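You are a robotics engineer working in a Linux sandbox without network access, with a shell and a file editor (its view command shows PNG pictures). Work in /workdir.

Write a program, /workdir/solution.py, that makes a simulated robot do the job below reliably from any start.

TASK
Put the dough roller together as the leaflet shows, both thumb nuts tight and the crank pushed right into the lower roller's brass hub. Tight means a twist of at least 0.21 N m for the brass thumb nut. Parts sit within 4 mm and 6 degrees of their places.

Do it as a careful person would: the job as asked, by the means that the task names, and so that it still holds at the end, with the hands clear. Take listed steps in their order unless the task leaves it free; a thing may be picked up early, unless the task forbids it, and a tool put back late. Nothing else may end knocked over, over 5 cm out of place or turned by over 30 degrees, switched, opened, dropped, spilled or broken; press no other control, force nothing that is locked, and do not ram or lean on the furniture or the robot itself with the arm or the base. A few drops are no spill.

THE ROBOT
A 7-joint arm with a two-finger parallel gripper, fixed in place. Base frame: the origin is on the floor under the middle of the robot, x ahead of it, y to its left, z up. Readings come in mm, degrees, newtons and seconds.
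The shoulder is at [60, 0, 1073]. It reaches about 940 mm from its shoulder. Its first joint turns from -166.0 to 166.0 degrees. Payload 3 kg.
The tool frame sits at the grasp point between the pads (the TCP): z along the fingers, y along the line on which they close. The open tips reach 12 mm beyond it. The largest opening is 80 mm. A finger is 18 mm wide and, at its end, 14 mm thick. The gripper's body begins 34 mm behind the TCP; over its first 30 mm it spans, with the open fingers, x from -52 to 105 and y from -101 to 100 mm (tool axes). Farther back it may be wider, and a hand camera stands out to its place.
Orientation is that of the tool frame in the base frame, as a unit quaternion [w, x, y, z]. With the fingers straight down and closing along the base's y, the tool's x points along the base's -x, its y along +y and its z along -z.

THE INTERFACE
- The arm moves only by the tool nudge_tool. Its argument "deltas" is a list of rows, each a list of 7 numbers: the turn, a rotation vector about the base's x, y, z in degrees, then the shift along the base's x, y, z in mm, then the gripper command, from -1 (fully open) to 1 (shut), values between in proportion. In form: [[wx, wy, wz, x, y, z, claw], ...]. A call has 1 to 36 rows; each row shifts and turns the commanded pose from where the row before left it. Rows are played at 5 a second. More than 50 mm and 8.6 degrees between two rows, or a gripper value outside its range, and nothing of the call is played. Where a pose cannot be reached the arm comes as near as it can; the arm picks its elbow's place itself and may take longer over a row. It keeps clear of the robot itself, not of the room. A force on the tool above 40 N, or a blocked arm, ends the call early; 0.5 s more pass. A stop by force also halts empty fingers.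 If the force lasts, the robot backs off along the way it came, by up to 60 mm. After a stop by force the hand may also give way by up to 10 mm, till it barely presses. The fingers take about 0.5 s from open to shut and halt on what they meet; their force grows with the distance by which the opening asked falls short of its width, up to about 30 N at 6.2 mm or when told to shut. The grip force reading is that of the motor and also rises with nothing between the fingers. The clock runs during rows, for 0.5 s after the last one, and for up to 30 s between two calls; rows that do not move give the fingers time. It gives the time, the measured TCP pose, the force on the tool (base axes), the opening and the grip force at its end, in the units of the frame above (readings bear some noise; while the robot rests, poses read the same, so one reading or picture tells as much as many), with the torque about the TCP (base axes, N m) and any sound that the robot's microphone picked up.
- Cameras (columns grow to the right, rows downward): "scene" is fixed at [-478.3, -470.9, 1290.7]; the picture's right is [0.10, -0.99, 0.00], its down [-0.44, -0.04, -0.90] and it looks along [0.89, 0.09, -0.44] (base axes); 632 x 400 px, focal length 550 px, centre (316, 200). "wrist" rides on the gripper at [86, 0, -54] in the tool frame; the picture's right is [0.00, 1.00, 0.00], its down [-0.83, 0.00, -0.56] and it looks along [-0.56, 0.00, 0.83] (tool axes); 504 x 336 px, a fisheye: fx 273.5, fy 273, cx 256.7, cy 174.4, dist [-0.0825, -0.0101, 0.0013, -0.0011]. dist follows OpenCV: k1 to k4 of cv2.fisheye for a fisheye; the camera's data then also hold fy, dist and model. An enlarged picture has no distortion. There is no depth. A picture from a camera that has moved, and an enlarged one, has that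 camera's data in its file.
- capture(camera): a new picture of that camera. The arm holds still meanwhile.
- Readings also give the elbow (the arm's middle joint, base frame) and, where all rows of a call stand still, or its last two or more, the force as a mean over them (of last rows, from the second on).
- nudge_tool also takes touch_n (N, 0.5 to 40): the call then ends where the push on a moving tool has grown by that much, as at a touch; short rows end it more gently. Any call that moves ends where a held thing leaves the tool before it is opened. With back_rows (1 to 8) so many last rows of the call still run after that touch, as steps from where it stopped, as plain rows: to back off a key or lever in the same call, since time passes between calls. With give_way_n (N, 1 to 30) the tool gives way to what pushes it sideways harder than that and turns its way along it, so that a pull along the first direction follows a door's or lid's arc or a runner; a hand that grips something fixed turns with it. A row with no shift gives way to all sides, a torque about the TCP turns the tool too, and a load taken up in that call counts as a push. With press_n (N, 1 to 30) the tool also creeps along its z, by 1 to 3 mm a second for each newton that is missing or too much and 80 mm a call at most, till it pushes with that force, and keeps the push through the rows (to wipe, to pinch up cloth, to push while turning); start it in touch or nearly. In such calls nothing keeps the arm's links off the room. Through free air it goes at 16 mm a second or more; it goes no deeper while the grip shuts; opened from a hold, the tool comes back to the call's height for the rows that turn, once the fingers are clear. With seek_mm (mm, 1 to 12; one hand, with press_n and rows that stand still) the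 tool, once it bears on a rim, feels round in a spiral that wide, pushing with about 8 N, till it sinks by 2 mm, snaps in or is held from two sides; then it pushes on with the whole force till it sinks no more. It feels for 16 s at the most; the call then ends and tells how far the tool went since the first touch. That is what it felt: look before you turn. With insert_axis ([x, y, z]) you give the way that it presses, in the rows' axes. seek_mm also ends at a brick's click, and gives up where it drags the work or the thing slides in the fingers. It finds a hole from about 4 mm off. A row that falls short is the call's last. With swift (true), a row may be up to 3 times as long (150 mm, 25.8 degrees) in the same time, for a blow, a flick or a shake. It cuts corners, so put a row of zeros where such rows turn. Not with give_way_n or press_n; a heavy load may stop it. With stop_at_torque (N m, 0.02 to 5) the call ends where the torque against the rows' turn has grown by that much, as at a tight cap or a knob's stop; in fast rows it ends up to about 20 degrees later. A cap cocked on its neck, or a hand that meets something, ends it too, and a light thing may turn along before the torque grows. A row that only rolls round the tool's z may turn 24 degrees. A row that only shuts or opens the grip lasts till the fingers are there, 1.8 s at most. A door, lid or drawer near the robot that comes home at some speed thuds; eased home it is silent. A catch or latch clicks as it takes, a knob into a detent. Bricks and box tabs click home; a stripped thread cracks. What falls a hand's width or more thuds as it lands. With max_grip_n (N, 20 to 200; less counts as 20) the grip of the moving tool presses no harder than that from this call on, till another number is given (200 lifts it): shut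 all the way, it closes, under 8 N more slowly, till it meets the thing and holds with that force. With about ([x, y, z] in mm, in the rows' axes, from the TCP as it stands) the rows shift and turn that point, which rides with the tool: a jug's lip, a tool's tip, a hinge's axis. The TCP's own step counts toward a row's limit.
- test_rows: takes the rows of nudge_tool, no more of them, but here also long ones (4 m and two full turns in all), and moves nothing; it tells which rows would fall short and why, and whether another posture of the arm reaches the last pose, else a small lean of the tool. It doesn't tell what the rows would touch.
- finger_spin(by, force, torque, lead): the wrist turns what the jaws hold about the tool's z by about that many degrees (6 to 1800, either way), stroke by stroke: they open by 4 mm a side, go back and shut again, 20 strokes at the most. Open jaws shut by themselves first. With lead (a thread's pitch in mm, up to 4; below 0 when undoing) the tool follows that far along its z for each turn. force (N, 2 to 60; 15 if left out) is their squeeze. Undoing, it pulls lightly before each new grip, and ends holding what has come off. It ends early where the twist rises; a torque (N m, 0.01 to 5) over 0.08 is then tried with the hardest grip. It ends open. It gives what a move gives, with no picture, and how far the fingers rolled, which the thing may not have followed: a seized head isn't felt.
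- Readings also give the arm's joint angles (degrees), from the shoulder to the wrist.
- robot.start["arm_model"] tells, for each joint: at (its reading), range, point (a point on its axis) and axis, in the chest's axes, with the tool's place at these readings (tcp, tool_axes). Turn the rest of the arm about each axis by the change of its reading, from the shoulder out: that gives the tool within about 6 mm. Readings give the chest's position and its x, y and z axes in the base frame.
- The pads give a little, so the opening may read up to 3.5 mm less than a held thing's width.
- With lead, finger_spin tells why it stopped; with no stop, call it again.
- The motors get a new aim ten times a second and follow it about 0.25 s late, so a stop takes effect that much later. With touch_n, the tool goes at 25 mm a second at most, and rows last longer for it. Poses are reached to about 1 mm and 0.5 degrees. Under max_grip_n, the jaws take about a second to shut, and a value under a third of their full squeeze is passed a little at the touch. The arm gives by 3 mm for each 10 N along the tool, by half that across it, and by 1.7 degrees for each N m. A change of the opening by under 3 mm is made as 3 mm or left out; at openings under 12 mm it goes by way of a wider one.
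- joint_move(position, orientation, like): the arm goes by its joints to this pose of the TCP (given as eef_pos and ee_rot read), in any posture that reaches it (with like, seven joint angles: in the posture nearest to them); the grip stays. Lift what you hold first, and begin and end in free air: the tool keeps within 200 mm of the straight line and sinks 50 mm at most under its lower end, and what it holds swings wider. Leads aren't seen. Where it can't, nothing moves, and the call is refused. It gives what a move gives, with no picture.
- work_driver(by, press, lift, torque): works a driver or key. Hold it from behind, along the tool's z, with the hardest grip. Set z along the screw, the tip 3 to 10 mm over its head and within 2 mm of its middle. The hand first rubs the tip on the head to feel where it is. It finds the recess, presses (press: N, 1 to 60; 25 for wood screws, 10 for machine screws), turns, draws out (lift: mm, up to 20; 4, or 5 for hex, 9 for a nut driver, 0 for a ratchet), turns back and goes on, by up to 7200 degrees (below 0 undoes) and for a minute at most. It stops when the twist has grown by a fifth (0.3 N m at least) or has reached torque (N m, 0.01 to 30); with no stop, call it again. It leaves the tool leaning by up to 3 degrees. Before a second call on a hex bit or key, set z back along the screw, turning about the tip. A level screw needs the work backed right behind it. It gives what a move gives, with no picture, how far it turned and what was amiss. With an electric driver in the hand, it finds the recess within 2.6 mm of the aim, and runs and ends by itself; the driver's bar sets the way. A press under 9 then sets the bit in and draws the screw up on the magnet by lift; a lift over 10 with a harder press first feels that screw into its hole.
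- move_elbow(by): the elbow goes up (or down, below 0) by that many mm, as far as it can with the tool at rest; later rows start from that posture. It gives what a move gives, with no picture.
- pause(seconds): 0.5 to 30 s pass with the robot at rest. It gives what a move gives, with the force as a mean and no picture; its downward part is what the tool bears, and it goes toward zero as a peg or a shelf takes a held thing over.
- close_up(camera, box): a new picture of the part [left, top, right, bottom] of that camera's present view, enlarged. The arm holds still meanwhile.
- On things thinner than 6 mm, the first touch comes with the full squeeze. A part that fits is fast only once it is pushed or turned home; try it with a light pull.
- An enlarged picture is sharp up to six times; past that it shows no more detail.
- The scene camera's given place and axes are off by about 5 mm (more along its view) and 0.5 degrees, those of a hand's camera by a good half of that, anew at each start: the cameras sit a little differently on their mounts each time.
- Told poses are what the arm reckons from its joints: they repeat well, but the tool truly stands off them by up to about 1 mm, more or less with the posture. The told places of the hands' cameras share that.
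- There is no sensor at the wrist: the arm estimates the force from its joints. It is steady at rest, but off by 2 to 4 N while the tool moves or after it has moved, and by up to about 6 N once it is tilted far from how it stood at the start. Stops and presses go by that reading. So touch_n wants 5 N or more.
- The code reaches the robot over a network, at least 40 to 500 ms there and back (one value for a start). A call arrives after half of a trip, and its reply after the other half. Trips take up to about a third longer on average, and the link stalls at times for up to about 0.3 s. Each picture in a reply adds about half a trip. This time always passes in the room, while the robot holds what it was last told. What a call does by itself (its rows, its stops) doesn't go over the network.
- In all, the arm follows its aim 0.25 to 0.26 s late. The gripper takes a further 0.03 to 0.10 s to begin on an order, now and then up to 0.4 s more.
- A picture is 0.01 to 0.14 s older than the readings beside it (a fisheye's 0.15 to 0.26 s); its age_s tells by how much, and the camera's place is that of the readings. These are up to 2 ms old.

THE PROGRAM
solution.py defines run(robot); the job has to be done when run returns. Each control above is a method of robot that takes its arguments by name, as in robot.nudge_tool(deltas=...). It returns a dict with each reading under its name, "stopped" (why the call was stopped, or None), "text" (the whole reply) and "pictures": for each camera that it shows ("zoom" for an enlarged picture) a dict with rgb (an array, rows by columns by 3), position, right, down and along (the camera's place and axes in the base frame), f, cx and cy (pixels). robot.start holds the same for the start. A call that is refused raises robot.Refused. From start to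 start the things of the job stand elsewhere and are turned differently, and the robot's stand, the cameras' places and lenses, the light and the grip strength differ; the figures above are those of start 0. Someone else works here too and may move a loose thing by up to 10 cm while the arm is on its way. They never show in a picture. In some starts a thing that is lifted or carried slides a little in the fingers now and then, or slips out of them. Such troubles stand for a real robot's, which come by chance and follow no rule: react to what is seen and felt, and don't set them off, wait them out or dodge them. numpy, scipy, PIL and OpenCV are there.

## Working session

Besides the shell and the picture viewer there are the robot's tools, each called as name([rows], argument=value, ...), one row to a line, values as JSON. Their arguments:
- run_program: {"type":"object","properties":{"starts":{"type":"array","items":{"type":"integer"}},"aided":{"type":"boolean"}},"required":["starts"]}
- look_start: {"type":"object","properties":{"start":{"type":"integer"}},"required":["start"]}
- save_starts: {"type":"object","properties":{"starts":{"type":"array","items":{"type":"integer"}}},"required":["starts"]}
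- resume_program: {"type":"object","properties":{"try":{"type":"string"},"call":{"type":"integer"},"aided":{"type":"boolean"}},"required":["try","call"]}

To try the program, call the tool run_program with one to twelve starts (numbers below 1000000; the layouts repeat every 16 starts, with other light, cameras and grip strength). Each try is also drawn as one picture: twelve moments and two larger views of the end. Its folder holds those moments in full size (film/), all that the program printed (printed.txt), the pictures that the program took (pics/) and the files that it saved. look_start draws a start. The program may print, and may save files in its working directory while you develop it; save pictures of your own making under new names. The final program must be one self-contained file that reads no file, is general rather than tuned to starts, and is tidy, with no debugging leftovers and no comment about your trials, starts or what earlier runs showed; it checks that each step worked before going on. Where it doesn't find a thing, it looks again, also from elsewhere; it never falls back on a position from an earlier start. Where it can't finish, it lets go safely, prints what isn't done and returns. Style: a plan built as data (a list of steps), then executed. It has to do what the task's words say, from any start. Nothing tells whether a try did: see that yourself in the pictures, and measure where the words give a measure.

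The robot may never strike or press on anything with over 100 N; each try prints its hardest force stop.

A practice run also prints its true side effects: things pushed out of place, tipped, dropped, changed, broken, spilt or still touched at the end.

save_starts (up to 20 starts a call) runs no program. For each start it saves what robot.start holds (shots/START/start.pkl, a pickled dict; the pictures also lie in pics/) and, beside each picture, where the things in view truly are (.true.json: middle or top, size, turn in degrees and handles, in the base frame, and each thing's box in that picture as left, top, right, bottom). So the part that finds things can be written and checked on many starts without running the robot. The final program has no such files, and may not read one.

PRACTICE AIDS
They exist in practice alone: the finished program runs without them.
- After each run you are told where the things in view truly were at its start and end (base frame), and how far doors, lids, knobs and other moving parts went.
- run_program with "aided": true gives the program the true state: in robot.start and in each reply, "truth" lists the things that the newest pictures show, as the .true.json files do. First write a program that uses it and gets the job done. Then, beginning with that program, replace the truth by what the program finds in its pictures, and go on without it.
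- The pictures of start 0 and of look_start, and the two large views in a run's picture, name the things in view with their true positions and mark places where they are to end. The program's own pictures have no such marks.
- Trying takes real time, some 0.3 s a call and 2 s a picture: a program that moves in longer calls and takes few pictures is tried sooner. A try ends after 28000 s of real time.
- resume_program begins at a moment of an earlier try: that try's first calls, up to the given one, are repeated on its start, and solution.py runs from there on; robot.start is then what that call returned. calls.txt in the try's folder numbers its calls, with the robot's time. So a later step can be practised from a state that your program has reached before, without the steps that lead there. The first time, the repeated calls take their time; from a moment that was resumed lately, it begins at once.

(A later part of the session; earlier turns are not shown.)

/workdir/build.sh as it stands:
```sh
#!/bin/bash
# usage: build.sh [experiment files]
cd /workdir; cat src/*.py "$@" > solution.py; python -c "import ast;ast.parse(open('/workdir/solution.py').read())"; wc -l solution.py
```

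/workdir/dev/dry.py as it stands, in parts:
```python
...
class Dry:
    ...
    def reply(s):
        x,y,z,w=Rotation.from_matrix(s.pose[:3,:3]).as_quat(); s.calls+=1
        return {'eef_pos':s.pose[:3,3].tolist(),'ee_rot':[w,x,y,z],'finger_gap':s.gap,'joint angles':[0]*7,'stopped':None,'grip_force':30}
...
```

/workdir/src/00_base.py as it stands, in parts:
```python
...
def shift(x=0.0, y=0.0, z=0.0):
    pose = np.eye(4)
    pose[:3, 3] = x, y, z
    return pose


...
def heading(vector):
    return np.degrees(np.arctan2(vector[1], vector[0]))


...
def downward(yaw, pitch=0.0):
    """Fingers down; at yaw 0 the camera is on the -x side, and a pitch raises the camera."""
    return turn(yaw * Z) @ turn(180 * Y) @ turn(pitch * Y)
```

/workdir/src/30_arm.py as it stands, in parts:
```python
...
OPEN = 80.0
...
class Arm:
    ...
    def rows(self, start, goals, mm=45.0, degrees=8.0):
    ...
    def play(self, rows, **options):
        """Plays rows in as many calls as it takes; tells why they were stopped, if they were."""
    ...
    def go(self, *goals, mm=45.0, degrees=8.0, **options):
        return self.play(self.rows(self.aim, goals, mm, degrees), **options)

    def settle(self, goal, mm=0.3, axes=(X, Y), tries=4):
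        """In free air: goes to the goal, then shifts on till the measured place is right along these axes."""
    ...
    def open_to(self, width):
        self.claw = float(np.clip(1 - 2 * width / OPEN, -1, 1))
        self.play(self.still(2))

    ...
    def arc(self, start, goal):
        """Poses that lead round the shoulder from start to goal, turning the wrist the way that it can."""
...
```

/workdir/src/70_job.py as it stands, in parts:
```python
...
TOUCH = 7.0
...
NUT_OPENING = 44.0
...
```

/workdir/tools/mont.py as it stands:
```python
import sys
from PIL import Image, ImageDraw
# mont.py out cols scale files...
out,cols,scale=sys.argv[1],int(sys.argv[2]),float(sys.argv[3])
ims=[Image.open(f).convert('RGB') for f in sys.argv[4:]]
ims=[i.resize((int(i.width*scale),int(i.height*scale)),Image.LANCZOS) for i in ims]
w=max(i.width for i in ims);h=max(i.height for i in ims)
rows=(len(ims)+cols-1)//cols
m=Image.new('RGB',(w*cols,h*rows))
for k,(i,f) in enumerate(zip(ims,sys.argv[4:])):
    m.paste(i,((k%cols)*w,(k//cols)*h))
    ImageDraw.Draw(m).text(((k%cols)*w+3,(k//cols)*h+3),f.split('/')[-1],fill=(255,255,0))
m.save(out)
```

```bash
cd /workdir && cat > dev/twist3.py <<'E'


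def run(robot):
    now = robot.start
    now['pictures'] = {'wrist': robot.capture(camera='wrist')['pictures']['wrist']}
    arm = Arm(robot); arm.claw = 1 - 2 * arm.gap / OPEN
    def yaw_of(place):
        ts = [t for t in robot.capture(camera='wrist')['truth'] if 'nut' in t['name']]
        return min(ts, key=lambda t: np.linalg.norm(np.array(t['centre']) - place))['yaw'] if ts else None
    arm.open_to(NUT_OPENING)
    for place in np.array([(514, -303, 915), (447, -467, 915)], float):
        tool = shift(*(place + 7 * Z)) @ downward(heading(place - arm.shoulder) + 90)
        arm.go(*arm.arc(arm.aim, shift(z=100) @ tool)); arm.settle(shift(z=14) @ tool)
        arm.go(shift(z=-14) @ arm.aim, touch_n=TOUCH, mm=5); home = arm.aim; sweeps = []
        before = yaw_of(place)
        for width in (NUT_OPENING, 0):
            arm.open_to(width); rows = []
            for k in range(36):
                arm.play([[0, 0, -2, 0, 0, 0, arm.claw]]); rows.append((arm.reply['wrist_torque'][2], arm.gap))
            sweeps.append(np.array(rows)); grip = arm.reply['grip_force']
            arm.open_to(NUT_OPENING); arm.go(home)
        twist = sweeps[1][:, 0] - sweeps[0][:, 0].mean()
        print('nut', place, 'true yaw before/after', before, yaw_of(place), 'grip', grip)
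        print(' open jaws: mean %.3f sd %.3f' % (sweeps[0][:, 0].mean(), sweeps[0][:, 0].std()))
        print(' twist per 8 deg', twist.reshape(-1, 4).mean(1).round(2), 'mean %.3f' % twist.mean())
        print(' gap', sweeps[1][:, 1].reshape(-1, 4).mean(1).round(1))
        arm.go(shift(z=100) @ arm.aim, mm=20)
E
./build.sh dev/twist3.py
```

```text
2069 solution.py
```

resume_program(try="050_start176", call=654, aided=true)

```text
start 176: the program ran to its end; ended at 1608 s after 178 calls; force stops 0; side effects: none; picture: runs/051_start176/film.png
truly, at the start (base frame, mm): dough roller frame middle [481.0, -386.0, 831.0], turned -129.0 degrees; steel flour pan middle [358.0, -618.0, 750.0], turned -169.0 degrees; cream bearing block middle [546.0, -158.0, 763.0], turned 107.0 degrees; cream bearing block middle [392.0, -132.0, 763.0], turned 51.0 degrees; cream bearing block middle [547.0, -65.0, 763.0], turned 126.0 degrees; cream bearing block middle [622.0, -83.0, 763.0], turned 170.0 degrees; black pressure pad middle [384.0, -277.0, 748.0], turned 144.0 degrees; black pressure pad middle [470.0, -56.0, 748.0], turned -122.0 degrees; drive roller middle [645.0, -158.0, 768.0], turned -134.0 degrees; plain roller middle [707.0, -200.0, 768.0], turned -134.0 degrees; green bridge plate middle [237.0, -534.0, 752.0], turned -138.0 degrees; crank with a red handle middle [292.0, -342.0, 748.0], turned 127.0 degrees; brass thumb nut middle [203.0, -421.0, 748.0], turned -36.0 degrees; brass thumb nut middle [147.0, -516.0, 748.0], turned 116.0 degrees
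truly, at the end (base frame, mm): dough roller frame middle [480.0, -385.0, 831.0], turned -129.0 degrees; steel flour pan middle [480.0, -385.0, 773.0], turned 51.0 degrees; cream bearing block middle [427.0, -450.0, 861.0], turned 51.0 degrees; cream bearing block middle [533.0, -319.0, 861.0], turned 51.0 degrees; cream bearing block middle [427.0, -451.0, 814.0], turned -129.0 degrees; cream bearing block middle [534.0, -318.0, 814.0], turned -129.0 degrees; black pressure pad middle [533.0, -319.0, 892.0], turned 52.0 degrees; black pressure pad middle [427.0, -450.0, 893.0], turned -129.0 degrees; drive roller middle [473.0, -394.0, 830.0], turned -129.0 degrees; plain roller middle [480.0, -384.0, 877.0], turned -129.0 degrees; green bridge plate middle [480.0, -385.0, 913.0], turned 51.0 degrees; crank with a red handle middle [390.0, -495.0, 802.0], turned -130.0 degrees; brass thumb nut middle [514.0, -302.0, 915.0], turned 16.0 degrees; brass thumb nut middle [447.0, -467.0, 915.0], turned 169.0 degrees; leaflet middle [739.0, -518.0, 873.0], turned -130.0 degrees
nut [ 514. -303.  915.] true yaw before/after 19.0 16.0 grip 25.9
 open jaws: mean 0.012 sd 0.080
 twist per 8 deg [0.39 0.26 0.19 0.06 0.05 0.33 0.21 0.12 0.11] mean 0.189
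 gap [28.5 29.2 29.4 29.2 28.4 28.8 29.4 29.4 29.1]
nut [ 447. -467.  915.] true yaw before/after 171.0 169.0 grip 25.6
 open jaws: mean 0.019 sd 0.069
 twist per 8 deg [-0.07  0.16  0.25  0.24  0.01 -0.06  0.29  0.2   0.07] mean 0.121
 gap [29.1 28.4 29.1 29.4 29.3 28.8 28.6 29.2 29.4]
```

```bash
cd /workdir && cp solution_clean_050.py solution.py && cmp solution.py runs/050_start176/solution.py && echo restored
```

```text
restored
```

```bash
cd /workdir && grep -h "wrung" runs/04[5-8]*/log.txt | awk '$4>0{printf "%.0f\n",$4/0.015}' | sort -n | uniq -c | tr '\n' ';'; echo; for f in $(grep -l "^undone" runs/*/printed.txt); do echo == $f; cut -c1-260 $f; done; cmp solution.py runs/050_start177/solution.py && echo "solution.py is the tested file"
```

```text
      2 20;      1 21;      2 25;      1 26;      4 27;      4 28;      1 29;      3 30;      5 31;      5 32;      3 33;      2 34;      2 36;      4 37;      4 39;      2 40;      1 41;      1 42;      1 43;      6 45;
== runs/035_start100/printed.txt
level 0.25 base 0.00 rolled 1 stop after -0.17 gap 29.4 nut 85.0 85.0 []
stopped in row 2: the torque grew by the amount asked; the commanded pose is now the measured one
level 0.3 base -0.04 rolled 23 stop after -0.39 gap 28.3 nut 85.0 84.0 []
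level 0.35 base 0.04 rolled 1 stop after -0.24 gap 29.4 nut 84.0 84.0 []
undone 84.0 141.0
undone 141.0 -159.0
undone -159.0 -110.0
level 0.1 base 0.07 rolled 0 stop after 0.22 gap 28.3 nut -110.0 -110.0 []
level 0.1 base -0.02 rolled 0 stop after -0.11 gap 28.3 nut -111.0 -111.0 []
level 0.15 base 0.01 rolled 0 stop after -0.16 gap 28.3 nut -111.0 -111.0 []
level 0.15 base -0.01 rolled 1 stop after 0.02 gap 28.3 nut -111.0 -111.0 []
level 0.2 base -0.02 rolled 0 stop after -0.01 gap 28.3 nut -111.0 -112.0 []
level 0.2 base -0.03 rolled 18 stop after -0.14 gap 28.3 nut -112.0 -129.0 []
level 0.25 base -0.01 rolled 32 stop after -0.01 gap 29.4 nut -129.0 -161.0 []
stopped in row 12: the torque grew by the amount asked; the commanded pose is now the measured one
level 0.25 base -0.03 rolled 3 stop after -0.12 gap 29.0 nut -161.0 -159.0 []
stopped in row 3: the torque grew by the amount asked; the commanded pose is now the measured one
level 0.3 base -0.01 rolled 5 stop after 0.31 gap 29.0 nut -159.0 -157.0 []
level 0.3 base 0.00 rolled 3 stop after 0.12 gap 28.7 nut -157.0 -155.0 []
level 0.35 base 0.03 rolled 15 stop after 0.00 gap 28.3 nut -155.0 -162.0 []
level 0.35 base -0.06 rolled 30 stop after 0.03 gap 28.3 nut -162.0 -176.0 []
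level 0.4 base 0.01 rolled 3 stop after 0.35 gap 28.7 nut -176.0 178.0 []
level 0.4 base -0.02 rolled 59 ---- after -0.01 gap 28.3 nut 178.0 119.0 []
level 0.5 base 0.08 rolled 4 stop after 0.13 gap 29.4 nut 119.0 114.0 []
level 0.5 base 0.01 rolled 60 ---- after -0.10 gap 28.3 nut 114.0 81.0 []
level 0.6 base 0.05 rolled 7 stop after 0.04 gap 29.4 nut 81.0 79.0 []
level 0.6 base 0.12 rolled 59 ---- after 0.28 gap 28.3 nut 79.0 47.0 []
level 1 base 0.10 rolled 59 ---- after 0.42 gap 28.3 nut 47.0 11.0 []
level 1 base 0.00 rolled 60 ---- after -0.19 gap 28.3 nut 11.0 6.0 []
== runs/036_start108/printed.txt
level 0.25 base -0.07 rolled 22 stop after 0.15 gap 28.4 nut -134.0 -134.0 []
stopped in row 10: the torque grew by the amount asked; the commanded pose is now the measured one
level 0.3 base -0.00 rolled 22 stop after 0.26 gap 28.4 nut -134.0 -134.0 []
level 0.35 base 0.02 rolled 59 ---- after 0.24 gap 28.6 nut -134.0 -134.0 []
undone -134.0 -78.0
undone -78.0 -18.0
undone -18.0 31.0
level 0.1 base 0.01 rolled 8 stop after 0.04 gap 28.4 nut 31.0 23.0 []
level 0.1 base -0.03 rolled 27 stop after -0.06 gap 28.4 nut 23.0 4.0 []
level 0.15 base 0.01 rolled 5 stop after 0.03 gap 29.3 nut 4.0 -1.0 []
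level 0.15 base 0.06 rolled 5 stop after 0.06 gap 28.6 nut -1.0 -8.0 []
level 0.2 base -0.05 rolled 16 stop after 0.13 gap 28.4 nut -7.0 -21.0 []
level 0.2 base -0.01 rolled 60 ---- after -0.07 gap 28.3 nut -21.0 -65.0 []
level 0.25 base 0.04 rolled 8 stop after -0.04 gap 29.5 nut -65.0 -73.0 []
stopped in row 4: the torque grew by the amount asked; the commanded pose is now the measured one
level 0.25 base 0.05 rolled 2 stop after 0.05 gap 28.6 nut -73.0 -76.0 []
stopped in row 2: the torque grew by the amount asked; the commanded pose is now the measured one
level 0.3 base 0.05 rolled 17 stop after 0.11 gap 28.4 nut -76.0 -93.0 []
level 0.3 base -0.00 rolled 57 stop after 0.13 gap 29.0 nut -93.0 -128.0 []
level 0.35 base -0.01 rolled 19 stop after 0.01 gap 28.4 nut -128.0 -131.0 []
level 0.35 base 0.03 rolled 59 ---- after 0.12 gap 28.6 nut -131.0 -134.0 []
level 0.4 base 0.03 rolled 22 stop after 0.27 gap 28.3 nut -134.0 -134.0 []
level 0.4 base -0.00 rolled 59 ---- after 0.14 gap 28.6 nut -134.0 -134.0 []
level 0.5 base -0.03 rolled 59 ---- after -0.00 gap 28.6 nut -134.0 -134.0 []
level 0.5 base 0.07 rolled 25 stop after 0.12 gap 28.7 nut -134.0 -134.0 []
level 0.6 base 0.07 rolled 59 ---- after 0.35 gap 28.6 nut -134.0 -134.0 []
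level 0.6 base 0.07 rolled 59 ---- after 0.38 gap 28.6 nut -134.0 -134.0 []
level 1 base 0.12 rolled 60 ---- after 0.20 gap 28.6 nut -134.0 -134.0 []
level 1 base 0.06 rolled 59 ---- after 0.37 gap 28.6 nut -134.0 -134.0 []
== runs/037_start100/printed.txt
undone 85.0 -166.0
-169:0.18/28.3 -179:0.29/28.3 172:0.33/28.3 162:0.47/28.3 152:0.35/28.3 142:0.29/28.3 132:0.25/28.3 122:0.39/28.3 112:0.44/28.3 102:0.31/28.3 93:0.35/28.3 83:0.31/28.3 74:0.40/28.3 64:0.46/28.3 grip 33.5
62:0.29/29.4 62:0.06/29.4 62:0.02/28.3 55:0.24/28.3 45:0.19/28.3 35:0.27/28.3 25:0.48/28.3 21:0.38/29.0 20:0.26/29.4 19:0.03/29.0 19:0.01/28.3 12:0.53/28.3 1:0.44/28.3 -1:0.33/29.0 grip 32.8
undone -98.0 -97.0
-97:0.41/29.4 -97:0.29/29.4 -97:0.21/28.3 -97:0.52/29.0 -97:0.39/29.4 -97:0.16/29.0 -97:0.25/28.3 -97:0.59/29.4 -97:0.24/29.4 -97:0.08/28.3 -97:0.45/29.0 -97:0.44/29.4 -97:0.23/29.0 -97:0.10/28.3 grip 31.8
-97:0.45/29.4 -97:0.21/29.0 -97:0.18/28.3 -97:0.57/29.0 -97:0.23/29.4 -97:0.18/28.7 -97:0.18/28.3 -97:0.38/29.0 -97:0.26/29.4 -97:-0.11/28.3 -97:0.51/28.7 -97:0.31/29.4 -97:0.06/29.0 -97:0.11/28.3 grip 32.9
== runs/038_start108/printed.txt
undone -134.0 -54.0
-63:0.09/28.4 -73:0.07/28.4 -83:0.08/28.4 -93:0.13/28.4 -102:0.10/28.4 -112:0.11/28.4 -122:0.03/28.4 -131:0.02/28.6 -133:0.13/29.4 -133:0.05/29.7 -133:-0.11/29.1 -134:-0.12/28.6 -134:0.03/29.5 -134:-0.04/29.5 grip 19.8
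-134:0.06/28.4 -134:0.29/29.4 -134:0.20/29.5 -134:0.12/28.8 -134:0.22/28.8 -134:0.14/29.5 -134:0.03/29.5 -134:-0.11/28.4 -134:0.31/29.3 -134:0.17/29.7 -134:0.09/29.1 -134:0.09/28.7 -134:0.25/29.5 -134:0.19/29.5 grip 20.0
undone 170.0 171.0
171:0.05/28.8 170:0.24/29.0 170:0.17/29.7 170:0.09/29.4 170:0.08/28.4 170:0.39/29.3 170:0.26/29.7 170:0.07/29.0 170:0.17/28.8 170:0.32/29.5 170:0.22/29.5 170:0.13/28.6 170:0.32/29.3 170:0.21/29.7 grip 20.0
170:0.00/28.8 170:0.16/29.0 170:0.17/29.7 170:0.10/29.4 170:0.01/28.4 170:0.25/29.4 170:0.04/29.7 170:-0.14/29.0 170:-0.01/28.8 170:0.09/29.5 170:-0.03/29.5 170:-0.12/28.6 169:0.13/29.3 169:0.07/29.7 grip 20.4
== runs/039_start100/printed.txt
undone 85.0 105.0
undone -97.0 -95.0
run both thumb nuts down True 1365.5
wring [ 85.6  27.6 166.7] 0.49 -95.0
wring [-83.6 -26.2 167.8] 0.00 114.0
wring [ 85.5  27.6 166.7] 0.50 -95.0
wring [-83.5 -26.  167.3] 0.00 17.0
wring [ 85.6  27.5 166.7] 0.49 -95.0
wring [-83.8 -26.2 167. ] 0.50 -14.0
tighten both thumb nuts True 1541.0
== runs/040_start108/printed.txt
undone -134.0 -113.0
undone 171.0 -163.0
run both thumb nuts down True 1536.5
wring [ 85.2  25.8 168. ] 0.00 77.0
wring [-85.  -25.6 167.3] 0.00 127.0
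wring [ 84.8  25.9 167.2] 0.00 -43.0
wring [-85.1 -26.  166.7] 0.00 7.0
wring [ 84.9  25.9 167. ] 0.00 -162.0
wring [-85.2 -25.9 166.4] 0.00 -111.0
wring [ 84.8  25.7 166.7] 0.30 -163.0
wring [-85.4 -26.4 166. ] 0.29 -159.0
tighten both thumb nuts True 1813.4
solution.py is the tested file
```

```bash
cd /workdir && python tools/mont.py /tmp/ends.png 3 0.6 $(for s in 168 169 170 171 172 174 175 176 177; do ls runs/050_start$s/film/* | grep -v wrist | tail -1; done) ; ls runs/050_start168/film
```

```text
00_0s.png
01_50s.png
02_79s.png
03_161s.png
04_211s.png
05_300s.png
06_378s.png
07_519s.png
08_650s.png
09_1053s.png
10_1232s.png
11_1432s.png
```

View /tmp/ends.png

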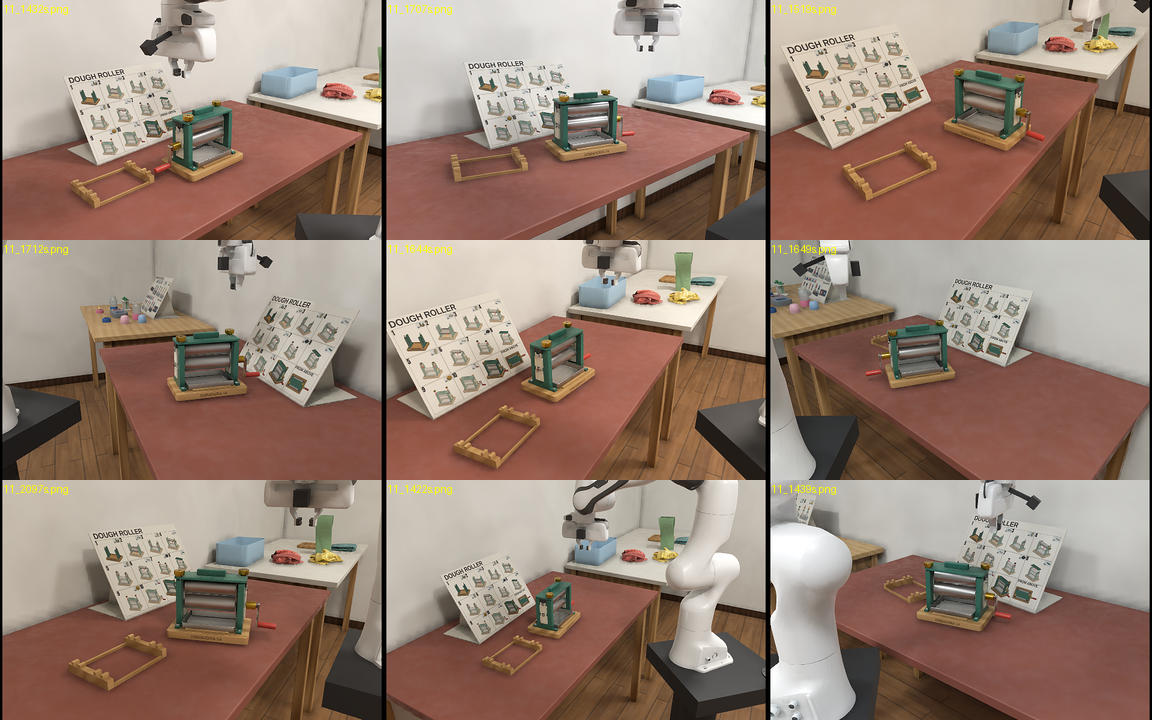

